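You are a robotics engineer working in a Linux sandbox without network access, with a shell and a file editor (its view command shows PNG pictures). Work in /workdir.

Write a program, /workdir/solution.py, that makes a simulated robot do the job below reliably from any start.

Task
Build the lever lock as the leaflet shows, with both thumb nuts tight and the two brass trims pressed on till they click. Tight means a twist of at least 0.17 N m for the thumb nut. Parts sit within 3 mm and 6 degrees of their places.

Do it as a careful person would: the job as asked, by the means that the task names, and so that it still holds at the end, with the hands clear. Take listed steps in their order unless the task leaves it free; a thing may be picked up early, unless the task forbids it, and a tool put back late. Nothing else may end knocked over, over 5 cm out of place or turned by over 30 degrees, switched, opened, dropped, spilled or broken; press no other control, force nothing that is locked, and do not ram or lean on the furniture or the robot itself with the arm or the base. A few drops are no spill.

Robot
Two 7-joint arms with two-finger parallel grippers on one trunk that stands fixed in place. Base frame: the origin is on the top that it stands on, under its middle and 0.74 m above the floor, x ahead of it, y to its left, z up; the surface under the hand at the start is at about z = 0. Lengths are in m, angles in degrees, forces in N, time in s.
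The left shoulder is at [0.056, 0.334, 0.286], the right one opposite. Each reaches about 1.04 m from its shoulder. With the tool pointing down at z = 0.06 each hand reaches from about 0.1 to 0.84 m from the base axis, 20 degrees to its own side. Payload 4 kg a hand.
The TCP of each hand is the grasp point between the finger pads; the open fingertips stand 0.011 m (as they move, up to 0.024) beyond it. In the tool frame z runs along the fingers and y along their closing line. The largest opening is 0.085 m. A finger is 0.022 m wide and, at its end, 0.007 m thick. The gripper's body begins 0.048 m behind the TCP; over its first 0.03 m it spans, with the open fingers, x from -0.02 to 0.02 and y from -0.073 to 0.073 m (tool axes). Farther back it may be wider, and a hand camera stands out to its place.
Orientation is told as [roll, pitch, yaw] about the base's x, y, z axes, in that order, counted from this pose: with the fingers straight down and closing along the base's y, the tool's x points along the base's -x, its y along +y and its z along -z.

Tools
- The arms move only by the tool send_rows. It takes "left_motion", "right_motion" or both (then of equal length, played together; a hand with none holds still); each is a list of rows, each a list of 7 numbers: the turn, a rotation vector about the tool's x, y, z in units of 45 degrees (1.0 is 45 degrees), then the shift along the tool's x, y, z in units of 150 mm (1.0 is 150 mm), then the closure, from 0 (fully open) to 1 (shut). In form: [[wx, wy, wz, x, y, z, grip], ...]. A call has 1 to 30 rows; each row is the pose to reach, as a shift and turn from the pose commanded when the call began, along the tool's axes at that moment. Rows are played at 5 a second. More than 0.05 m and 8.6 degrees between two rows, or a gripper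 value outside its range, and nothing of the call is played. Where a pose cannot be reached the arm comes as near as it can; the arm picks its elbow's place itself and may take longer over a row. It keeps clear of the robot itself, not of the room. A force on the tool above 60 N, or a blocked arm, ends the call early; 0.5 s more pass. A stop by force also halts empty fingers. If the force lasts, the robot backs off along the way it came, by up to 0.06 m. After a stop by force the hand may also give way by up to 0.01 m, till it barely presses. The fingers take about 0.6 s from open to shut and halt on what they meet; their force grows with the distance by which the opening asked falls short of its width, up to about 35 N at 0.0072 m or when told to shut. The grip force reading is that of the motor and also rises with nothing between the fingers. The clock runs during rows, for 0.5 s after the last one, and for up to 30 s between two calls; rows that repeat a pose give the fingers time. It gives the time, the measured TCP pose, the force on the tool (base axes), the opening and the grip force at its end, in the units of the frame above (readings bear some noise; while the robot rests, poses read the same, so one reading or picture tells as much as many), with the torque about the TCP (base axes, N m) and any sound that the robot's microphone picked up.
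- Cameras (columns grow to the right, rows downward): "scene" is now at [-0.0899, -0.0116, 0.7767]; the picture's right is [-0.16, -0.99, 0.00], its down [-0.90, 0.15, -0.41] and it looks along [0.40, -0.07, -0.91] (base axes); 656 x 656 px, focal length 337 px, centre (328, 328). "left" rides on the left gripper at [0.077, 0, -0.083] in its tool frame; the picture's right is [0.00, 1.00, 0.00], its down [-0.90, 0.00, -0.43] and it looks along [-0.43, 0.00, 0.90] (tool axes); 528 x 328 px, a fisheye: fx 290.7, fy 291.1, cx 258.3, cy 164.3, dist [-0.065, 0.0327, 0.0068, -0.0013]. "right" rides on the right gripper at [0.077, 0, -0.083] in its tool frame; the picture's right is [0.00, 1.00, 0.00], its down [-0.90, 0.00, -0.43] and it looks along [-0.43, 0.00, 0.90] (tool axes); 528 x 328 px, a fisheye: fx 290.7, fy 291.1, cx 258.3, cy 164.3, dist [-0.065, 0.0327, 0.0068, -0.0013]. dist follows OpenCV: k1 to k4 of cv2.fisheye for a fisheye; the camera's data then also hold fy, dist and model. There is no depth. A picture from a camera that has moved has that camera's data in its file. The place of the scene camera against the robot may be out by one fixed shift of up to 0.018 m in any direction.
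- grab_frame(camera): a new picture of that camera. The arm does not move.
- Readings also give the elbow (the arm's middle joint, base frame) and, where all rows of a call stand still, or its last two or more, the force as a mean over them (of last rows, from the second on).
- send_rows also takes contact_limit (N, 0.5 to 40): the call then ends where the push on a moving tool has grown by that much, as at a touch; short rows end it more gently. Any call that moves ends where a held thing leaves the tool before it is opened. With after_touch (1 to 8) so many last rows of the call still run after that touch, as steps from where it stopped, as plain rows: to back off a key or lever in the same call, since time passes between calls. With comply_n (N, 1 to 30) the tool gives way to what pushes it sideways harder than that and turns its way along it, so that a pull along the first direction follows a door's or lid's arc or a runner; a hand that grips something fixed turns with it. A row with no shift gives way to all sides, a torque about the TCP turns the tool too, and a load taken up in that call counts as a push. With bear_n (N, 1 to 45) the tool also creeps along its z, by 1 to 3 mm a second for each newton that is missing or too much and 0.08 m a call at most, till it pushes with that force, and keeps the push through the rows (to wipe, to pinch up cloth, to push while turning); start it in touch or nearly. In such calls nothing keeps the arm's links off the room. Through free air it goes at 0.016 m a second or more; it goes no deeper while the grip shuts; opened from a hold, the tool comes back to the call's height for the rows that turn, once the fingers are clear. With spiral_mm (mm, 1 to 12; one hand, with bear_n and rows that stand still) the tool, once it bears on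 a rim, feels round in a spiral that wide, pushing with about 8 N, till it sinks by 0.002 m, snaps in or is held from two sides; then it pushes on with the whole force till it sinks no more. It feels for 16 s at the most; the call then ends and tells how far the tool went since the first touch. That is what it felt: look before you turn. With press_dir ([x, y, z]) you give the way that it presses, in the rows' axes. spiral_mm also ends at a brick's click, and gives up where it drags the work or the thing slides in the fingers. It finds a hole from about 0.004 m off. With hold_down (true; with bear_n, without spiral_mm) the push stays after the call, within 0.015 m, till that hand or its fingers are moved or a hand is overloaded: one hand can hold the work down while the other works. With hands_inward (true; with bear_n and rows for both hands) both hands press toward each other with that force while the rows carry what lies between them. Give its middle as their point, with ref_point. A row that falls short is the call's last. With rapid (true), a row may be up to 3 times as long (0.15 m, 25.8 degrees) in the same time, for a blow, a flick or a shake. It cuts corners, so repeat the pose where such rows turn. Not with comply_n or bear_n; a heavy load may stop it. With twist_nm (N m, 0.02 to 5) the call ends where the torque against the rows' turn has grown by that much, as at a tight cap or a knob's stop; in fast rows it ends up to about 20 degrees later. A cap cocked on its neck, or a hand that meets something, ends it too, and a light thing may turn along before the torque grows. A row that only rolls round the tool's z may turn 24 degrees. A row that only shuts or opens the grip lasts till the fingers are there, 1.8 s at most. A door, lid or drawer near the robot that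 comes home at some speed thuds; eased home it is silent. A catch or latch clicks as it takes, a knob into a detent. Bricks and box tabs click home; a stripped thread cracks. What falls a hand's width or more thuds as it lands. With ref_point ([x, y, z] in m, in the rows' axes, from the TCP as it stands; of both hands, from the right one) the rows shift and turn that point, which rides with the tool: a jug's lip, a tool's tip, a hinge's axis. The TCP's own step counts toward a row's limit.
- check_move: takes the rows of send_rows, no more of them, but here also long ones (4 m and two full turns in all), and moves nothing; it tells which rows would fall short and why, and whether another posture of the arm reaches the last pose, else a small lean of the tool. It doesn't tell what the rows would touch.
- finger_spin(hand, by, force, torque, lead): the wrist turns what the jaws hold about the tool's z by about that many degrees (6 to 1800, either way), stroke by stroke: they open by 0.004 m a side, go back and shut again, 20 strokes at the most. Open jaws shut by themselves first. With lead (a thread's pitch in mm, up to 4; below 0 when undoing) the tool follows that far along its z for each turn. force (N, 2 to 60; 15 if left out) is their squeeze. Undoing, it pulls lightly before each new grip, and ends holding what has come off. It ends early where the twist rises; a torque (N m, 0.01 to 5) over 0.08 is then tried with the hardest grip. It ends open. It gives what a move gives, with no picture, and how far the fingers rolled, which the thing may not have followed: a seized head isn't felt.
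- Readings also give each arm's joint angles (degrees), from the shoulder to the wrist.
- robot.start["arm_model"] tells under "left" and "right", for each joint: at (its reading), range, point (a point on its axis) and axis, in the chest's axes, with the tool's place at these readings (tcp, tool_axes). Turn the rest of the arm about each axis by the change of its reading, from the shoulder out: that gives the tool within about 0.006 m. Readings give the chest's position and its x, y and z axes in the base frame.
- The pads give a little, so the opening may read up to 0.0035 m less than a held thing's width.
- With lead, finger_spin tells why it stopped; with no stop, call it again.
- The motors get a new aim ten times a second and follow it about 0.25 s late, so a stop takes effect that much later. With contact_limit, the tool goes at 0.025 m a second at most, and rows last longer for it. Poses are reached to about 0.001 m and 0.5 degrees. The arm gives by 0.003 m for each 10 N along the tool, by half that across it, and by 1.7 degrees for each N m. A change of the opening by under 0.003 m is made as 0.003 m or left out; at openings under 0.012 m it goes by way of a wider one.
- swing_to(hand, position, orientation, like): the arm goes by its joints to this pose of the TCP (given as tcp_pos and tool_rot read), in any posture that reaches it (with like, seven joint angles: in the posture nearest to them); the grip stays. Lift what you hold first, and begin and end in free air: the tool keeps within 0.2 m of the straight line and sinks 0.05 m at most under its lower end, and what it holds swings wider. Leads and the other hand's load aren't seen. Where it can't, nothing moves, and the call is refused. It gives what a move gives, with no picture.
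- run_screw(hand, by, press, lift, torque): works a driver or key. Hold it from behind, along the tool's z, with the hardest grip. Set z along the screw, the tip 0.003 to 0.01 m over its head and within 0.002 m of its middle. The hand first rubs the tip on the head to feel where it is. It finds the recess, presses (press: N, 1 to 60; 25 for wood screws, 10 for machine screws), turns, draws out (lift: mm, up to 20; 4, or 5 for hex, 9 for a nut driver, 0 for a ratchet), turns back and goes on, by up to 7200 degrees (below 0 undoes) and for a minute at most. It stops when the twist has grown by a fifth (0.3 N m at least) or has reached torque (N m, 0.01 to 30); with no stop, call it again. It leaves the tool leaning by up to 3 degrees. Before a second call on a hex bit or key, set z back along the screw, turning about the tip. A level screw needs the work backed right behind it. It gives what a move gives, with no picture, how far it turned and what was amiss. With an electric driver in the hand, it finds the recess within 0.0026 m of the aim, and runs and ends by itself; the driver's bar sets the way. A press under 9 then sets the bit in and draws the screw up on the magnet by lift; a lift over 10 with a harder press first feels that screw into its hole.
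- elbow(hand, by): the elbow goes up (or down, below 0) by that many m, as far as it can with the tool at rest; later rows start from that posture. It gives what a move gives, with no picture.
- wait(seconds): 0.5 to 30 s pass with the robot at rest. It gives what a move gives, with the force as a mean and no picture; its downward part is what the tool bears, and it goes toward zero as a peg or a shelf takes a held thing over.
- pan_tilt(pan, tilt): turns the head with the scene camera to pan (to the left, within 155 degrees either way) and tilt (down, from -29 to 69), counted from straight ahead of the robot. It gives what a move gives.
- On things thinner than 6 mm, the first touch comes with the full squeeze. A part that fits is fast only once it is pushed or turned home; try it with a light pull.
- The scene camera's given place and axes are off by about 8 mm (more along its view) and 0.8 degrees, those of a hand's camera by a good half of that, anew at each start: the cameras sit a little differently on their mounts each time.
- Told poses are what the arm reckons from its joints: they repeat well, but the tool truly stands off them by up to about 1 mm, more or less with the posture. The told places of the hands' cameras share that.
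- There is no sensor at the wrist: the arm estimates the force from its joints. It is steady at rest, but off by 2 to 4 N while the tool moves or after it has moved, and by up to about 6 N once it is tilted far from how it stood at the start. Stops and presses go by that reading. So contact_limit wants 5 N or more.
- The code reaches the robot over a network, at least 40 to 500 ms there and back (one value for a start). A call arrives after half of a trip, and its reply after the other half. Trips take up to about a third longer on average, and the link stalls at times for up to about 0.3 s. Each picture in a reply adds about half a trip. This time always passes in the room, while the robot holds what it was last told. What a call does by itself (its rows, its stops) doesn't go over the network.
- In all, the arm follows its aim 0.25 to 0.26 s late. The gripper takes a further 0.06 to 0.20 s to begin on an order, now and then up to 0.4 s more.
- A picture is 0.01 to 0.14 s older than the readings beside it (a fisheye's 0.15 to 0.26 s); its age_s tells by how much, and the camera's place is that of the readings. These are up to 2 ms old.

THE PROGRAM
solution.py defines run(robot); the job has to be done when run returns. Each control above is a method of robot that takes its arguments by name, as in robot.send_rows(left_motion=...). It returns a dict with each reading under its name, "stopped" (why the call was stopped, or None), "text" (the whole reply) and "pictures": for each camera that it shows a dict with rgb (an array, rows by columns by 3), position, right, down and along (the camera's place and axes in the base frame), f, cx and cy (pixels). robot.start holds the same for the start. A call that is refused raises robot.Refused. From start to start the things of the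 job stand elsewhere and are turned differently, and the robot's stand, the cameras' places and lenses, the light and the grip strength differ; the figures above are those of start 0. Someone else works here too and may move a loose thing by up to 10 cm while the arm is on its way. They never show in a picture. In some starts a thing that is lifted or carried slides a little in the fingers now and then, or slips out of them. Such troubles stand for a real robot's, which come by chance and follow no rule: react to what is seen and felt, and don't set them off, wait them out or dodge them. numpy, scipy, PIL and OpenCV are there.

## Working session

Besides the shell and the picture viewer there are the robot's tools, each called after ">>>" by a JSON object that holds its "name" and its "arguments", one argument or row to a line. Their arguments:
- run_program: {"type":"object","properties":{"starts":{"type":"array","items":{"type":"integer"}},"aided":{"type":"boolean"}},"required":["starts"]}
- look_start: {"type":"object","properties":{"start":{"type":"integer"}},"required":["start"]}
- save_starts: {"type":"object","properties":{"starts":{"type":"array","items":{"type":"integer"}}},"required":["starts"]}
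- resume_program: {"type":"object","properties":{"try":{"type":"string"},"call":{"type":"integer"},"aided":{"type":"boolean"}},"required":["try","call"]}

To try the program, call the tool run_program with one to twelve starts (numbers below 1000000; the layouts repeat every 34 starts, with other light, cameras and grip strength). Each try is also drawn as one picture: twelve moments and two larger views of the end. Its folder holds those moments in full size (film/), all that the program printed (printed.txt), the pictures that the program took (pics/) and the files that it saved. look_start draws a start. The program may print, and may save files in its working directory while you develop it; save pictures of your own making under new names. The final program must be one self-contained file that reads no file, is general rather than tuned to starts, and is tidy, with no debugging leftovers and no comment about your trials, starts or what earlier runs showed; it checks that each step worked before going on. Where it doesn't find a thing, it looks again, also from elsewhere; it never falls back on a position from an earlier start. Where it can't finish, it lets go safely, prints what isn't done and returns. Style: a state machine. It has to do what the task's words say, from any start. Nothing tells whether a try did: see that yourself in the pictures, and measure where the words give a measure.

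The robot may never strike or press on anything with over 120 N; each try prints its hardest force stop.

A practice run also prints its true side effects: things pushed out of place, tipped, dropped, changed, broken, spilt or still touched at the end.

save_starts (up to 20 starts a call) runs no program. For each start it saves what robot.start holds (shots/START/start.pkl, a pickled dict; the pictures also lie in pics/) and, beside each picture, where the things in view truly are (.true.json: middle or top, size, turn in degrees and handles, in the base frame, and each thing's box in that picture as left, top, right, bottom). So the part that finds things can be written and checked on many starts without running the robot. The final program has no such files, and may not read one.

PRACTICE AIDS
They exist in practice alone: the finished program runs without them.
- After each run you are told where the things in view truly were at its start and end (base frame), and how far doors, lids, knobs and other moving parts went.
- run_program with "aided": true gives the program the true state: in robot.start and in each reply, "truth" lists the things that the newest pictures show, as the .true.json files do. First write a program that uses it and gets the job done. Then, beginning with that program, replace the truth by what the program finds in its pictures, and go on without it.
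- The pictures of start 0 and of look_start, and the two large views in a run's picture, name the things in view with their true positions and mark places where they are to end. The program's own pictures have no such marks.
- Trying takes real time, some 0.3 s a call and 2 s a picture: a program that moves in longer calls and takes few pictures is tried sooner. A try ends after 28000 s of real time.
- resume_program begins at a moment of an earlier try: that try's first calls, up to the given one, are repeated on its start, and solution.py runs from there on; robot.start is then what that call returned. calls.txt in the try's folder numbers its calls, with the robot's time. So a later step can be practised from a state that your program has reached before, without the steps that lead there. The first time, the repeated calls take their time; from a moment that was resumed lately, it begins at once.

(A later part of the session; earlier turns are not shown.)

```bash
cd /workdir && wc -l src/*.py && cat build.sh
```

```text
   296 src/10_geometry.py
   103 src/20_shapes.py
   185 src/25_parts.py
   316 src/30_pictures.py
   414 src/40_finding.py
   291 src/50_limb.py
   222 src/60_arm.py
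    63 src/65_views.py
   270 src/70_planning.py
   402 src/80_job.py
  2562 total
#!/bin/bash
# build.sh [extra dev file] : concatenates src into solution.py
cat /workdir/src/[1-8]*.py "$@" > /workdir/solution.py
python -c "import ast,sys; ast.parse(open('/workdir/solution.py').read())" && wc -l /workdir/solution.py
```

```bash
cd /workdir && cat src/80_job.py
```

```text
# ----------------------------------------------------------------------------------------------
# The job: a state machine in which each state is a method that gives the next one
# ----------------------------------------------------------------------------------------------

class Job:
    def __init__(self, robot):
        self.cell = Cell(robot)
        self.lookout = Lookout(self.cell)
        self.bench = self.planner = self.plan = None
        self.lost, self.goal, self.entry, self.pressed = None, None, 0.0, False
        self.tries, self.poked, self.flaws = collections.Counter(), [], []

    def run(self, state):
        while state:
            try:
                state = state()
            except Slipped as trouble:
                print(f"{self.kind.name}: {trouble}")
                self.bench.loose.remove(self.part)
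                self.lost, state = self.arm.tool[:3, 3], self.recover
            except Trouble as trouble:
                print(f"{self.kind.name}: {trouble}")
                state = self.recover
            except Stuck as reason:
                print(f"{self.kind.name}: {reason}")
                state = self.give_up

    @property
    def arm(self):
        return self.plan.arm

    @property
    def part(self):
        return self.plan.part

    @property
    def step(self):
        return STEPS[min(len(self.bench.fitted), len(STEPS) - 1) if self.bench else 0]

    @property
    def kind(self):
        return self.step[0]

    def seat(self, case):
        """The pose in which the next part is let go."""
        return case @ shift(z=self.kind.drop) @ self.step[1]

    def count(self, what, limit):
        self.tries[what] += 1
        if self.tries[what] > limit:
            raise Stuck(f"too many tries to {what}")
        return self.tries[what]

    # Looking round

    def find_case(self):
        turn_of_head = (None, 0, 40, -40)[self.count("find the case", 4) - 1]
        reply = self.cell.reading
        if turn_of_head is not None:
            self.cell.call("pan_tilt", pan=turn_of_head, tilt=60)
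            reply = self.cell.call("grab_frame", camera="scene")
        limbs = [arm.limb for arm in self.cell.arms]
        for _, guess in case_guesses(Picture(reply["pictures"]["scene"], "scene"))[:3]:
            self.cell.room = Room(level(guess), limbs)
            picture, _ = self.lookout.look(apply(level(guess), grid((-90, 0, 90), (-80, 0, 80), 30)), 160, sight=300)
            case, worth = see_case(picture, level(guess), 30)
            note("case", case[:3, 3], yaw_of(case), worth)
            if worth > 0.45:
                self.cell.room = Room(level(case), limbs)
                self.bench = Bench(level(case), self.cell.room)
                self.planner = Planner(self.bench)
                self.bench.observe(picture)
                return self.survey
        return self.find_case

    def scan(self, spots, height, kinds):
        """Looks at the spots until all parts of these kinds have been seen for sure."""
        while len(spots) > 2 and set(kinds) & set(self.bench.missing()):
            try:
                picture, shown = self.lookout.look(spots, height, sight=1.9 * height)
            except NoWay:
                return
            self.bench.observe(picture)
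            note("scan", len(spots), shown.sum(), [kind.name for kind in self.bench.missing()])
            if not shown.any():
                return
            spots = spots[~shown]

    def survey(self):
        self.scan(self.bench.spots(), 240, self.bench.wanted)
        return self.choose

    def seek(self):
        """Looks for the next part round the place where it was lost, then everywhere, then from nearer."""
        self.count("find it", 8)
        spots = self.bench.spots()
        if self.lost is None:
            self.scan(spots, (240, 170, 200, 150)[self.count("search the bench", 4) - 1], [self.kind])
        else:
            self.scan(spots[length((spots - self.lost)[:, :2]) < 130], 190, [self.kind])
            self.lost = None
        return self.seek if len(self.bench.of_kind(self.kind)) < self.bench.wanted.count(self.kind) else self.choose

    # Taking a part

    def choose(self):
        if len(self.bench.fitted) == len(STEPS):
            return self.finish
        parts = self.bench.of_kind(self.kind)
        if not parts:
            return self.seek
        willing = [arm for arm in self.cell.arms if self.tries[arm.side] <= self.tries[self.cell.other(arm).side] + 1]
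        goal = self.seat(self.bench.case)
        plan = self.planner.plan(willing, parts, goal) or (len(willing) < 2 and self.planner.plan(self.cell.arms, parts, goal))
        if not plan:
            self.count("find a way to take it", 2)
            self.lost = parts[0].middle
            self.bench.refute(parts[0])
            return self.seek
        self.plan = plan
        note("plan", self.kind.name, self.arm.side, plan.cost, plan.final, 180 - tilt_of(plan.take.tool), 180 - tilt_of(plan.put.tool), plan.take.cost, plan.put.cost)
        return self.approach

    def hover(self, tool, lift, least):
        """The pose at least `lift` over this one where the fingers can open, and how far they can: `least` or more."""
        headroom = Relief(tool[:3, 3], self.bench.things()).headroom(apply(tool, hand_points(WIDE, 50, 15)), 6)
        pose = shift(z=max(lift, 6 - headroom)) @ tool
        clear = (opening for opening in (WIDE, 65, 45) if self.cell.room.clearance(apply(pose, hand_points(opening))) > 5)
        return pose, max(least, next(clear, least))

    def approach(self):
        """Goes over the part and looks whether it still lies as it did."""
        self.count("get at it", 14)
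        arm, part, take = self.arm, self.part, self.plan.take
        hover, opening = self.hover(take.tool, 45, take.opening)
        if opening < arm.asked_opening:
            arm.open(opening)
        self.cell.travel(arm, [raised(hover), hover, take.tool])
        arm.move(hover, opening, step=25, rest=1)
        picture = arm.look()
        now = self.bench.track(picture, part)
        if part.kind not in (COVER, KEY):
            now = max(now, self.bench.recognise(picture, part.kind, part.middle), key=lambda sighting: sighting.worth)
        note("close look", now.worth, (inverse(part.pose) @ now.pose)[:3, 3], rotation_vector(inverse(part.pose) @ now.pose))
        if now.worth < 0.42:
            self.lost = part.middle
            self.bench.refute(part)
            self.bench.observe(picture)
            return self.seek
        part.pose, part.worth, part.eye = now.pose, max(now.worth, Bench.SURE + 0.01), now.eye
        self.bench.observe(picture, part)
        again = self.planner.stand(self.plan, part.pose)
        if again and again.cost < take.cost + 1 and np.all(apart(again.tool, take.tool) < (15, 25)):
            self.plan = self.plan._replace(take=again)
            return self.grasp
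        state = self.choose()
        if state == self.approach and self.part is part and self.arm is arm:
            if np.all(apart(self.plan.take.tool, take.tool) < (15, 25)):
                return self.grasp
        return state

    def grasp(self):
        arm, take, width = self.arm, self.plan.take, self.plan.width
        arm.move(self.hover(take.tool, 30, take.opening)[0], take.opening, step=15, rest=2)
        fingers = apply(take.tool, hand_points(take.opening))
        depth = -Relief(take.tool[:3, 3], self.bench.things()).headroom(fingers, 12)
        arm.move(shift(z=min(max(depth, 0) + 8, arm.aim[2, 3] - take.tool[2, 3])) @ take.tool, step=6)
        arm.feel(take.tool, step=2)
        off = (inverse(arm.tool) @ take.tool)[:3, 3]
        note("down", off, take.opening, arm.opening)
        if arm.tool[2, 3] - take.tool[2, 3] > 2.5:
            raise Trouble("the fingers met something beside it")
        if not arm.close_on(width):
            note("closed", arm.opening, width)
            arm.open(take.opening)
            raise Trouble("the fingers did not close on it")
        note("closed", arm.opening, width, arm.read("ft_force"))
        self.plan = self.plan._replace(held=shift(off[0], 0, off[2]) @ self.plan.held)
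        arm.load, arm.gripped = load_of(self.kind, self.plan.held), arm.opening
        arm.move(shift(z=20) @ arm.aim, step=5)
        return self.gauge if self.kind is KNOB and self.plan.final else self.carry

    def gauge(self):
        """Measures how the knob's square spindle is turned, against several backgrounds until they agree."""
        arm, held, base = self.arm, self.plan.held, self.arm.aim
        fingers = apply(base, np.r_[apply(held, KNOB.shape.points), hand_points(self.plan.width)])
        lift = max(0, 10 - Relief(base[:3, 3], self.bench.things(self.part)).headroom(fingers, 45))
        votes = np.array([(0, 0.3)])
        for z, yaw in (0, 0), (lift + 15, 0), (lift + 15, 30), (lift + 15, -30), (lift + 40, -60), (lift + 40, 0), (lift + 40, 60):
            tool = about(base, yaw) @ shift(z=z) @ base
            if yaw and not self.cell.passes(arm, tool):
                continue
            arm.move(tool, step=15)
            picture = arm.look()
            votes = np.r_[votes, [see_spindle(picture, fit([picture], KNOB_HEAD, arm.tool @ held, [1, 1, 1, 0.5, 0.5, 0]))]]
            offsets = wrap(votes[:, 0] - votes[:, :1], 90)
            support = votes[:, 1] * np.exp(-(offsets / 3.5) ** 2)
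            best = support.sum(1).argmax()
            if support[best].sum() > 3.3:
                break
        held = held @ turn(z=votes[best, 0] + np.average(offsets[best], weights=support[best]))
        note("gauge", votes, yaw_of(inverse(self.plan.held) @ held))
        self.plan = self.plan._replace(held=held)
        put = self.planner.stand(self.plan, self.seat(self.bench.case), seat=True)
        if not put:
            return self.set_down
        self.plan = self.plan._replace(put=put)
        return self.carry

    # Putting it in its place

    def carry(self):
        arm, put = self.arm, self.plan.put
        points = np.r_[apply(put.pose, self.kind.shape.points), apply(put.tool, hand_points(self.plan.width))]
        self.entry = max(4, -Relief(put.pose[:3, 3], self.bench.things(self.part)).headroom(points, 3))
        self.goal = put.pose
        above = shift(z=self.entry + 6) @ put.pose @ inverse(self.plan.held)
        turns = strokes(put.pose, put.tool) if self.plan.final and self.kind is NUT else []
        self.cell.bring(arm, [above, put.tool, *turns], apply(inverse(put.tool), points), self.bench.things(self.part))
        arm.move(above, step=6)
        self.tries["insert"] = 0
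        return self.align if self.plan.final else self.insert

    def align(self):
        """Measures the case and the held part in one picture, so that the camera's own errors cancel."""
        arm, plan = self.arm, self.plan
        picture = arm.look()
        held, worth = see_held(picture, self.kind, plan.held, 0.05 if self.tries["insert"] else 0.25)
        case, borne_out = see_case(picture, self.bench.case, 0, [(self.kind.shape, arm.tool @ held)], self.bench.assembly())
        grip = shift(z=tip_depth(arm.opening) - 5); change = inverse(grip) @ held @ inverse(plan.held) @ grip
        note("align", borne_out, (inverse(self.bench.case) @ case)[:3, 3], "held", worth, change[:3, 3], rotation_vector(change))
        show(picture, [(self.bench.assembly(), case), (self.kind.shape, arm.tool @ held)])
        if borne_out < 0.25 or np.any(apart(case, self.bench.case) > (4, 2)):
            case = self.bench.case
        self.plan = plan._replace(held=held)
        if np.any(apart(inverse(held), inverse(plan.held)) > (2.5, 4)):
            self.count("follow its slides", 8)
            put = self.planner.stand(self.plan, self.seat(self.bench.case), seat=True)
            note("slid", put and put.cost)
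            if not put:
                return self.set_down
            self.plan = self.plan._replace(put=put)
            arm.load = load_of(self.kind, held)
            if np.any(apart(put.tool, plan.put.tool) > (15, 20)):
                return self.carry
        twin = inverse(self.seat(self.bench.case)) @ self.plan.put.pose
        self.goal = level(self.seat(case), self.seat(case)[2, 3]) @ twin
        return self.insert

    def insert(self):
        """Lowers the part by feel. Where it does not go in, it is measured anew, and then tried a little to each side."""
        arm, failures = self.arm, self.tries["insert"]
        aside = ((0, 0), (0, 0), (1.2, 0), (-1.2, 0), (0, 1), (0, -1), (2.4, 0), (-2.4, 0), (3.6, 0), (-3.6, 0))
        self.goal = shift(*apply(turn(z=yaw_of(arm.aim @ DOWN)), [*aside[failures], 0])) @ self.goal
        target = self.goal @ inverse(self.plan.held)
        above = shift(z=self.entry + 2) @ target
        arm.move(above, step=4)
        self.cell.sounds.clear()
        arm.feel(shift(z=-2) @ target)
        note("insert", (inverse(self.bench.case) @ arm.tool - inverse(self.bench.case) @ target)[:3, 3], arm.read("ft_force"))
        if arm.tool[2, 3] - target[2, 3] > self.kind.slack and self.plan.final:
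            self.tries["insert"] += 1
            arm.move(shift(z=4) @ above, step=4)
            if self.tries["insert"] == len(aside):
                raise Trouble("it does not go into its place")
            return self.align
        return self.screw if self.plan.final and self.kind is NUT else self.release

    def screw(self):
        """Runs the nut down in strokes round its stud, until the fingers slip on it under a firm twist."""
        arm, seated = self.arm, self.goal @ inverse(self.plan.held)
        height, half = arm.tool[2, 3] - seated[2, 3], STROKE / 2

        def sweep(start, end, z):
            return [about(self.goal, yaw) @ shift(z=z) @ seated for yaw in np.linspace(start, end, 13)]

        arm.play(sweep(0, -half, height - 1.5))
        arm.load, arm.gripped = NO_LOAD, None
        idle, firm = [0.0], 0
        while firm < 3 and height > -3:
            back, onward = sweep(-half, half, max(height, 0)), sweep(half, -half, max(height, 0) - 0.3)
            arm.play([arm.aim, *back, back[-1], *onward], [self.plan.put.opening] * 14 + [0] * 14)
            if not arm.holds(self.plan.width):
                break
            height -= STROKE / 360 * PITCH
            firm += arm.twist - np.median(idle) > TIGHT and height < 3
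            idle += [arm.twist] * bool(height > 3)
            note("~stroke", height, arm.twist, yaw_of(arm.tool @ inverse(arm.aim)), arm.read("wrist_torque")[2], arm.read("ft_force"), arm.opening)
        if firm < 3:
            arm.open(self.plan.put.opening)
            self.part.pose, self.part.eye = self.goal, self.goal[:3, 3] + 300 * UP
            raise Trouble("it did not run down tight")
        note("tight", height)
        return self.release

    def release(self):
        arm, opening = self.arm, self.plan.put.opening
        arm.play([arm.tool if self.kind.drop else arm.aim])
        arm.open(opening)
        self.part.pose = self.plan.put.pose
        self.pressed = "snap" in self.cell.sounds
        hover, opening = self.hover(arm.aim, 45, opening)
        arm.move(shift(z=15) @ arm.aim, step=4)
        arm.move(hover, step=12)
        if not self.plan.final:
            self.count("take it anew", 6)
            self.part.eye = self.part.middle + 300 * UP
            return self.choose
        self.part.pose = shift(z=-self.kind.drop) @ self.part.pose
        arm.open(opening)
        return self.inspect

    def inspect(self):
        """Looks whether the part sits in its place."""
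        kind, place = self.step
        picture, others = self.arm.look(), self.bench.lock()
        case, worth = see_case(picture, self.bench.case, 0, [(kind.shape, self.part.pose)], self.bench.assembly())
        pose = fit([picture], kind.shape, case @ place, [1.5, 1.5, 0.5, 0.5, 0.5, 3], others=others)
        off = inverse(case @ place) @ pose
        note("inspect", worth, agreement(picture, kind.shape, pose, others), likeness(picture, kind, pose, others), off[:3, 3], rotation_vector(off))
        show(picture, [(self.bench.assembly(), case), (kind.shape, pose)])
        self.goal = level(inverse(case) @ pose, place[2, 3])
        return self.press if kind in TRIMS and not self.pressed else self.note_done

    def press(self):
        """Pushes the trim with the fingertips, harder and harder, until it clicks."""
        pokes = self.planner.pokes([self.arm, self.cell.other(self.arm)], Part(self.kind, shift(z=-0.5) @ self.bench.case @ self.goal))
        arm, tool = next((poke for poke in pokes if all(apart(poke[1], old)[1] > 55 for old in self.poked)), pokes[0])
        above = shift(z=12) @ tool
        self.cell.travel(arm, [raised(above), tool])
        arm.move(above, POKE, step=15, rest=1)
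        arm.feel(shift(z=-4) @ tool)
        self.cell.sounds.clear()
        self.poked.append(tool)
        touch = arm.aim
        while "snap" not in self.cell.sounds and arm.read("ft_force")[2] < 54 and touch[2, 3] - arm.aim[2, 3] < 32:
            note("~push", touch[2, 3] - arm.aim[2, 3], arm.read("ft_force"), (arm.tool - tool)[:3, 3], arm.opening)
            if arm.move(shift(z=-3 if arm.read("ft_force")[2] < 42 else -1.2) @ arm.aim, step=1, rest=1):
                break
        note("press", self.cell.sounds, arm.read("ft_force"), (arm.tool - tool)[:3, 3], 180 - tilt_of(tool))
        arm.move(above, step=5)
        arm.rise()
        if "snap" not in self.cell.sounds:
            if len(self.poked) < 4:
                return self.press
            self.flaws.append(f"the {self.kind.name} did not click")
        return self.note_done

    def note_done(self):
        self.bench.loose.remove(self.part)
        self.bench.fitted.append((self.kind, self.goal))
        self.tries.clear()
        self.poked.clear()
        return self.choose

    # Troubles, and the end

    def recover(self):
        self.count("get over troubles", 10)
        if self.plan is None:
            return self.choose if self.bench else self.find_case
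        if self.arm.gripped:
            self.tries[self.arm.side] += 1
            return self.set_down
        self.arm.move(shift(z=20) @ self.arm.tool, step=5)
        self.arm.rise()
        if self.tries["get over troubles"] > 1:
            self.cell.stand_back(self.bench.case[:3, 3] + 200 * UP)
        if self.lost is not None:
            return self.seek
        self.tries[self.arm.side] += 1
        return self.choose

    def set_down(self):
        plan = self.planner.way_down(self.plan)
        if not plan:
            raise Stuck("there is no place to set it down")
        self.plan = plan
        return self.carry

    def give_up(self):
        for arm in self.cell.arms:
            with contextlib.suppress(Trouble):
                if arm.gripped:
                    arm.feel(shift(z=-arm.aim[2, 3]) @ arm.aim, step=3)
                    arm.open(arm.opening + 6)
            with contextlib.suppress(Trouble):
                arm.rise()
        left = STEPS[len(self.bench.fitted):] if self.bench else STEPS
        print("Not done:", ", ".join(kind.name for kind, _ in left))

    def finish(self):
        for arm in self.cell.arms:
            arm.rise()
        print("Not done: " + ", ".join(self.flaws) if self.flaws else "The lock is built.")


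def run(robot):
    job = Job(robot)
    job.run(job.find_case)
```

```bash
cd /workdir && cat src/10_geometry.py src/20_shapes.py
```

```text
import collections
import contextlib
import functools
import heapq
import itertools
import time

import cv2
import numpy as np
from scipy.ndimage import percentile_filter
from scipy.optimize import least_squares
from scipy.spatial import Delaunay
from scipy.spatial.distance import cdist
from scipy.spatial.transform import Rotation

# ----------------------------------------------------------------------------------------------
# Poses (4 x 4 matrices; lengths in mm, angles in degrees)
# ----------------------------------------------------------------------------------------------

UP = np.array([0.0, 0.0, 1.0])
NO_LOAD = np.zeros((0, 4))


def shift(x=0.0, y=0.0, z=0.0):
    pose = np.eye(4)
    pose[:3, 3] = x, y, z
    return pose


def turn(x=0.0, y=0.0, z=0.0):
    """The pose that turns by this rotation vector."""
    pose = np.eye(4)
    pose[:3, :3] = cv2.Rodrigues(np.radians(np.array([x, y, z], float)))[0]
    return pose


def planar(x, y, z=0.0, yaw=0.0):
    return shift(x, y, z) @ turn(z=yaw)


def nudge(step):
    """The pose of six numbers: a shift, then a rotation vector."""
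    return shift(*step[:3]) @ turn(*step[3:])


def inverse(pose):
    back = np.eye(4)
    back[:3, :3] = pose[:3, :3].T
    back[:3, 3] = -pose[:3, :3].T @ pose[:3, 3]
    return back


def apply(pose, points):
    return np.asarray(points, float) @ pose[:3, :3].T + pose[:3, 3]


def rotation_vector(pose):
    return Rotation.from_matrix(pose[:3, :3]).as_rotvec(degrees=True)


def yaw_of(pose):
    return float(np.degrees(np.arctan2(pose[1, 0] - pose[0, 1], pose[0, 0] + pose[1, 1])))


def tilt_of(pose):
    return float(np.degrees(np.arccos(np.clip(pose[2, 2], -1, 1))))


def level(pose, z=0.0):
    return planar(*pose[:2, 3], z, yaw_of(pose))


def about(pose, yaw):
    """The motion that turns round the upright line through the pose."""
    return planar(*pose[:3, 3], yaw) @ shift(*-pose[:3, 3])


def apart(first, second):
    """The distance and the angle between two poses."""
    change = inverse(first) @ second
    return np.array([length(change[:3, 3]), length(rotation_vector(change))])


def grid(xs, ys, z):
    return np.array(list(itertools.product(xs, ys, [z])), float)


def spaced(points, gap):
    """Those of the points that are more than `gap` from all that come before them."""
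    kept = np.zeros((0, 3))
    for point in points:
        if np.all(length(kept - point) > gap):
            kept = np.r_[kept, [point]]
    return kept


def wrap(angle, period=360.0):
    return (angle + period / 2) % period - period / 2


def length(vectors):
    return np.linalg.norm(vectors, axis=-1)


def unit(vectors):
    return vectors / (length(vectors)[..., None] + 1e-12)


# ----------------------------------------------------------------------------------------------
# Solids: their edges for fitting to pictures, their volume for hiding and for collisions
# ----------------------------------------------------------------------------------------------

def arc(x, y, radius, start=0.0, end=360.0, radius_y=None):
    whole = end - start == 360
    count = max(3, int(abs(end - start) / 10) + (0 if whole else 1))
    angles = np.radians(np.linspace(start, end, count, endpoint=not whole))
    return np.c_[x + radius * np.cos(angles), y + (radius_y or radius) * np.sin(angles)]


def rectangle(x0, x1, y0, y1):
    return np.array([[x0, y0], [x1, y0], [x1, y1], [x0, y1]], float)


def rounded(x0, x1, y0, y1, radius):
    return np.r_[arc(x1 - radius, y1 - radius, radius, 0, 90), arc(x0 + radius, y1 - radius, radius, 90, 180),
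                 arc(x0 + radius, y0 + radius, radius, 180, 270), arc(x1 - radius, y0 + radius, radius, 270, 360)]


def prism(outline, z0, z1, hole=False):
    """A solid is a stack of anticlockwise outlines, and whether it is cut away."""
    outline = np.asarray(outline, float)
    return [np.c_[outline, np.full(len(outline), z)] for z in (z0, z1)], hole


def block(x0, x1, y0, y1, z0, z1, hole=False):
    return prism(rectangle(x0, x1, y0, y1), z0, z1, hole)


def lathe(x, y, profile, hole=False):
    return [np.c_[arc(x, y, radius), np.full(36, z)] for radius, z in profile], hole


def disc(x, y, radius, z0, z1, hole=False):
    return lathe(x, y, [(radius, z0), (radius, z1)], hole)


def rod(radius, y0, y1):
    """A round bar along y."""
    angles = np.radians(np.arange(-75, 76, 30))
    return [np.c_[rectangle(-x, x, y0, y1), np.full(4, z)] for x, z in radius * np.c_[np.cos(angles), np.sin(angles)]], False


class Shape:
    CELL = 0.5

    def __init__(self, *solids, spacing=1.2, pose=np.eye(4), opaque=None):
        """The solids are drawn in axes of their own, which `pose` puts into the shape's.

        Of a see-through shape, only `opaque` hides anything."""
        self.solids, self.drawn, self.opaque = solids, inverse(pose), opaque
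        parts = [self._edges(rings, hole, spacing) for rings, hole in solids]
        points, tangents, faces = (np.concatenate(a) for a in zip(*parts))
        self.low, self.high = points.min(0), points.max(0)
        self.points, self.tangents, self.faces = apply(pose, points), tangents @ pose[:3, :3].T, faces @ pose[:3, :3].T
        self.crease = np.sum(faces[:, 0] * faces[:, 1], 1) < 0.8
        self._grid = None

    @staticmethod
    def _edges(rings, hole, spacing):
        """Points along all edges, with the edge's direction and its two faces' normals."""
        rings = np.array(rings)
        ahead = np.roll(rings, -1, 1)
        sides = unit(np.cross(ahead[1:] - rings[:-1], rings[1:] - ahead[:-1]))
        sides *= -1 if hole else 1
        caps = np.broadcast_to(UP, (1, *rings.shape[1:]))
        bands = np.concatenate([-caps, sides, caps])
        start = np.concatenate([rings, rings[:-1]]).reshape(-1, 3)
        end = np.concatenate([ahead, rings[1:]]).reshape(-1, 3)
        faces = np.stack([np.concatenate([bands[:-1], sides]).reshape(-1, 3),
                          np.concatenate([bands[1:], np.roll(sides, 1, 1)]).reshape(-1, 3)], 1)
        counts = np.maximum(1, np.round(length(end - start) / spacing + 0.013)).astype(int)
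        edge = np.repeat(np.arange(len(counts)), counts)
        share = (np.arange(len(edge)) - (np.cumsum(counts) - counts)[edge] + 0.5) / counts[edge]
        return start[edge] + (end - start)[edge] * share[:, None], unit(end - start)[edge], faces[edge]

    @property
    def grid(self):
        """Occupied cells, indexed z, y, x, with a free border."""
        if self._grid is None:
            size = np.ceil((self.high - self.low) / self.CELL).astype(int) + 5
            grid = np.zeros(size[::-1], np.uint8)
            for rings, hole in self.solids:
                heights = [ring[0, 2] for ring in rings]
                for layer in range(size[2]):
                    z = self.low[2] + (layer - 2) * self.CELL
                    if heights[0] <= z <= heights[-1]:
                        at = np.interp(z, heights, np.arange(len(rings)))
                        k = min(int(at), len(rings) - 2)
                        ring = rings[k] + (rings[k + 1] - rings[k]) * (at - k)
                        cells = ((ring[:, :2] - self.low[:2]) / self.CELL + 2) * 16
                        cv2.fillPoly(grid[layer], [np.round(cells).astype(np.int32)], int(not hole), shift=4)
            cross = cv2.getStructuringElement(cv2.MORPH_CROSS, (3, 3))
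            self._grid = np.array([cv2.erode(layer, cross) for layer in grid], bool)
        return self._grid

    def contains(self, points):
        return self._contains(apply(self.drawn, points))

    def _contains(self, points):
        grid = self.grid
        cells = ((points - self.low) / self.CELL + 2.5).astype(int)
        cells = np.clip(cells, 0, np.array(grid.shape[::-1]) - 1)
        return grid[cells[..., 2], cells[..., 1], cells[..., 0]]

    def hides(self, points, eye):
        """Which points (own axes) this shape hides from the eye."""
        if self.opaque:
            return self.opaque.hides(points, eye)
        points, eye = apply(self.drawn, points), apply(self.drawn, eye)
        way = unit(eye - points)
        with np.errstate(divide="ignore", invalid="ignore"):
            a, b = (self.low - points) / way, (self.high - points) / way
        near = np.maximum(np.nanmax(np.minimum(a, b), 1), 0.9)
        far = np.minimum(np.nanmin(np.maximum(a, b), 1), length(eye - points))
        hidden = np.zeros(len(points), bool)
        hit = np.flatnonzero(near < far)
        if len(hit):
            steps = near[hit, None] + (far - near)[hit, None] * np.linspace(0, 1, 32) ** 1.5
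            hidden[hit] = self._contains(points[hit, None] + way[hit, None] * steps[..., None]).any(1)
        return hidden

    def visible(self, eye):
        """Indices of the edge points that show from the eye, and which of them are outlines."""
        facing = np.einsum("nkj,nj->nk", self.faces, eye - self.points) > 0
        outline = facing[:, 0] != facing[:, 1]
        index = np.flatnonzero(outline | (self.crease & facing[:, 0]))
        index = index[~self.hides(self.points[index], eye)]
        return index, outline[index]


class Assembly:
    """Shapes, each in a pose of its own, that are fitted to a picture as one."""

    def __init__(self, members):
        self.members = members
        self.points = np.concatenate([apply(pose, shape.points) for shape, pose in members])
        self.tangents = np.concatenate([shape.tangents @ pose[:3, :3].T for shape, pose in members])

    def hides(self, points, eye):
        return hidden_by(self.members, points, eye)

    def visible(self, eye):
        found, first = [], 0
        for rank, (shape, pose) in enumerate(self.members):
            index, outline = shape.visible(apply(inverse(pose), eye))
            shown = ~hidden_by(self.members[:rank] + self.members[rank + 1:], self.points[first + index], eye)
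            found.append((first + index[shown], outline[shown]))
            first += len(shape.points)
        return tuple(np.concatenate(column) for column in zip(*found))


class Relief:
    """The heights of the things within `half` of a spot, each widened by a margin."""

    CELLS = 600

    def __init__(self, centre, things, half=150):
        self.corner, self.cell = centre[:2] - half, 2 * half / self.CELLS
        outlines = []
        for shape, pose in things:
            pose = pose @ inverse(shape.drawn)
            for rings, hole in shape.solids:
                rings = apply(pose, rings)
                for band in () if hole else zip(rings, rings[1:]):
                    cells = np.round((np.array(band)[..., :2] - self.corner) / self.cell * 16).astype(np.int32)
                    flat = cells if abs(pose[2, 2]) > 0.99 else [cv2.convexHull(cells.reshape(-1, 2))]
                    outlines += [(np.array(band)[..., 2].max(), outline) for outline in flat]
        self.maps = {0: np.zeros((self.CELLS, self.CELLS), np.float32)}
        for height, outline in sorted(outlines, key=lambda item: item[0]):
            cv2.fillPoly(self.maps[0], [outline], float(height), shift=4)

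    def headroom(self, points, margin=0):
        """How far the points could sink before one of them meets something."""
        if margin not in self.maps:
            side = 2 * round(margin / self.cell) + 1
            self.maps[margin] = cv2.dilate(self.maps[0], cv2.getStructuringElement(cv2.MORPH_ELLIPSE, (side, side)))
        cells = np.clip(((points[..., :2] - self.corner) / self.cell + 0.5).astype(int), 0, self.CELLS - 1)
        return (points[..., 2] - self.maps[margin][cells[..., 1], cells[..., 0]]).min(-1)


def hidden_by(things, points, eye):
    hidden = np.zeros(len(points), bool)
    for shape, pose in things:
        back = inverse(pose)
        hidden[~hidden] = shape.hides(apply(back, points[~hidden]), apply(back, eye))
    return hidden


# ----------------------------------------------------------------------------------------------
# The gripper, in the tool's axes
# ----------------------------------------------------------------------------------------------

WIDE = 85.2
DOWN = turn(y=180)
CAMERA_MOUNT = shift(77, 0, -83) @ turn(y=-25.5) @ turn(z=90)


def tip_depth(opening):
    """How far the fingertips stand beyond the TCP; they swing on links 57.5 mm long."""
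    return np.sqrt(57.5 ** 2 - (opening / 2 - 5.7) ** 2) - 33.3


def finger_poses(tool, opening):
    return [tool @ turn(z=side) @ shift(0, opening / 2, tip_depth(opening)) for side in (0, 180)]


# One finger, from the middle of its pad's end, a little larger than life: what it may hide.
FINGER = Shape(block(-12, 12, -0.8, 8.5, -39, 1), block(-9, 9, 8, 14.5, -42, -4),
               block(-21, 21, -8, 35, -62, -37), spacing=5)


# The same finger and the rest of the hand as they are: what they may touch.
FINGER_BODY = Shape(block(-11, 11, 0, 3.7, -38, 0), block(-11, 11, 3.7, 7.5, -38, 0),
                    block(-7.5, 7.5, 7.5, 13.5, -40, -6), block(-19.5, 19.5, -4, 33, -60, -40), spacing=3)
HAND_BODY = Shape(block(-20, 20, -45, 45, -60, -49), block(-20, 20, -8, 8, -60, -49), disc(0, 0, 38, -133, -70),
                  block(30, 99, -14, 14, -115, -83), block(-56, -30, -17, 17, -121, -83),
                  block(30, 84, -46, 46, -175, -132), spacing=8)


@functools.cache
def hand_points(*openings):
    """Points on the hand, with its fingers at each of these openings."""
    fingers = [apply(pose, FINGER_BODY.points) for opening in openings for pose in finger_poses(np.eye(4), opening)]
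    return np.concatenate([HAND_BODY.points, *fingers])


@functools.cache
def hand_corners(opening):
    """The forward corners of the blocks of hand and fingers."""
    finger, body = (np.concatenate([rings[1] for rings, _ in shape.solids if len(rings[1]) == 4])
                    for shape in (FINGER_BODY, HAND_BODY))
    return np.concatenate([body, *(apply(pose, finger) for pose in finger_poses(np.eye(4), opening))])


def open_pads():
    """The rubber and metal layers of both pads with the gripper wide open."""
    half = np.array([(9.45, -28.15), (11, -26.6), (11, 7.6), (7.8, 10.8)])
    outline = np.r_[half, half[::-1] * (-1, 1)]
    layers = [(42.8, 44.45), (44.45, 49.4), (-44.45, -42.8), (-49.4, -44.45)]
    return Shape(*(prism(outline, *layer) for layer in layers), spacing=0.8, pose=turn(x=90))


PADS = open_pads()
PAD_ROOTS = Shape(block(-13, 8, -55, 55, -36, -26), spacing=5)


# ----------------------------------------------------------------------------------------------
# The lock's case. Its axes: x along the long side, y from the keyhole's wall toward the latch.
# ----------------------------------------------------------------------------------------------

FLOOR, RIM, STUD_TOP, PLATE = 22.5, 46.8, 60.3, 3.9
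PIVOT, SPINDLE, KEYHOLE = (-8, -8), (28, -8), (-22, -34)
STUDS = (-56, -40), (60, 12)


def pin(x, y, radius, top):
    return lathe(x, y, [(radius, FLOOR), (radius, top - 1.5), (radius - 1, top)])


def ring(x, y, inner, outer, z0, z1):
    return disc(x, y, outer, z0, z1), disc(x, y, inner, z0, z1, hole=True)


def keyhole(radius, slot, reach):
    start = np.degrees(np.arcsin(slot / radius))
    return np.r_[arc(0, 0, radius, start - 90, 270 - start), [(-slot, -reach), (slot, -reach)]]


CASE = Shape(
    prism(rounded(-86, 86, -74, 74, 3), 0.6, 17.8),
    block(-80, 80, -60, 60, 17.8, FLOOR),
    prism([(-80, -60), (80, -60), (80, -38.1), (76.15, -38.1), (76.15, -56.15), (-76.15, -56.15),
           (-76.15, -22.9), (-80, -22.9)], FLOOR, RIM),
    prism([(80, -26), (80, 60), (-80, 60), (-80, 46), (-76.15, 46), (-76.15, 56.15), (76.15, 56.15),
           (76.15, -26)], FLOOR, RIM),
    block(-80, -76.15, 7, 24.1, FLOOR, RIM),
    *ring(*SPINDLE, 11.4, 14.5, FLOOR, 25.5), *ring(*KEYHOLE, 9.35, 12.3, FLOOR, 25.1),
    block(-23.45, -20.55, -43.3, -39.05, FLOOR, 25.1),
    pin(*PIVOT, 3.45, 47), pin(14.35, 6.8, 2, 34), pin(26.05, 12, 2, 34),
    *(pin(x, y, 3.05, STUD_TOP) for x, y in STUDS),
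    block(-35.8, -26.2, 39.8, 45, FLOOR, 30.5), block(-35.8, -26.2, 25.2, 30.3, FLOOR, 30.5),
    block(15.2, 21.3, 39.9, 45.8, FLOOR, 30.6), block(30.7, 33.4, 29.2, 40.8, FLOOR, 25.7),
    block(66.8, 76.15, 27.2, 42.8, FLOOR, 35.4),
    *(block(x - 2.2, x + 2.2, y - 1.3, y + 1.3, FLOOR, 28) for x in (37.5, 62.6) for y in (26.7, 43.5)),
    *(disc(x, y, 3.35, 17.8, 19.3) for x in (-76.45, 76.45) for y in (-67.2, 67.2)),
    disc(30, -44.1, 3.35, FLOOR, 23.7), disc(-66.2, 15.9, 3.35, FLOOR, 23.7),
    spacing=1.5)
CASE_OUTLINE = Shape(block(-86, 86, -74, 74, 0, 17.8), block(-80, 80, -60, 60, 17.8, RIM),
                     block(-76, 76, -56, 56, FLOOR, RIM, hole=True), spacing=5)
```

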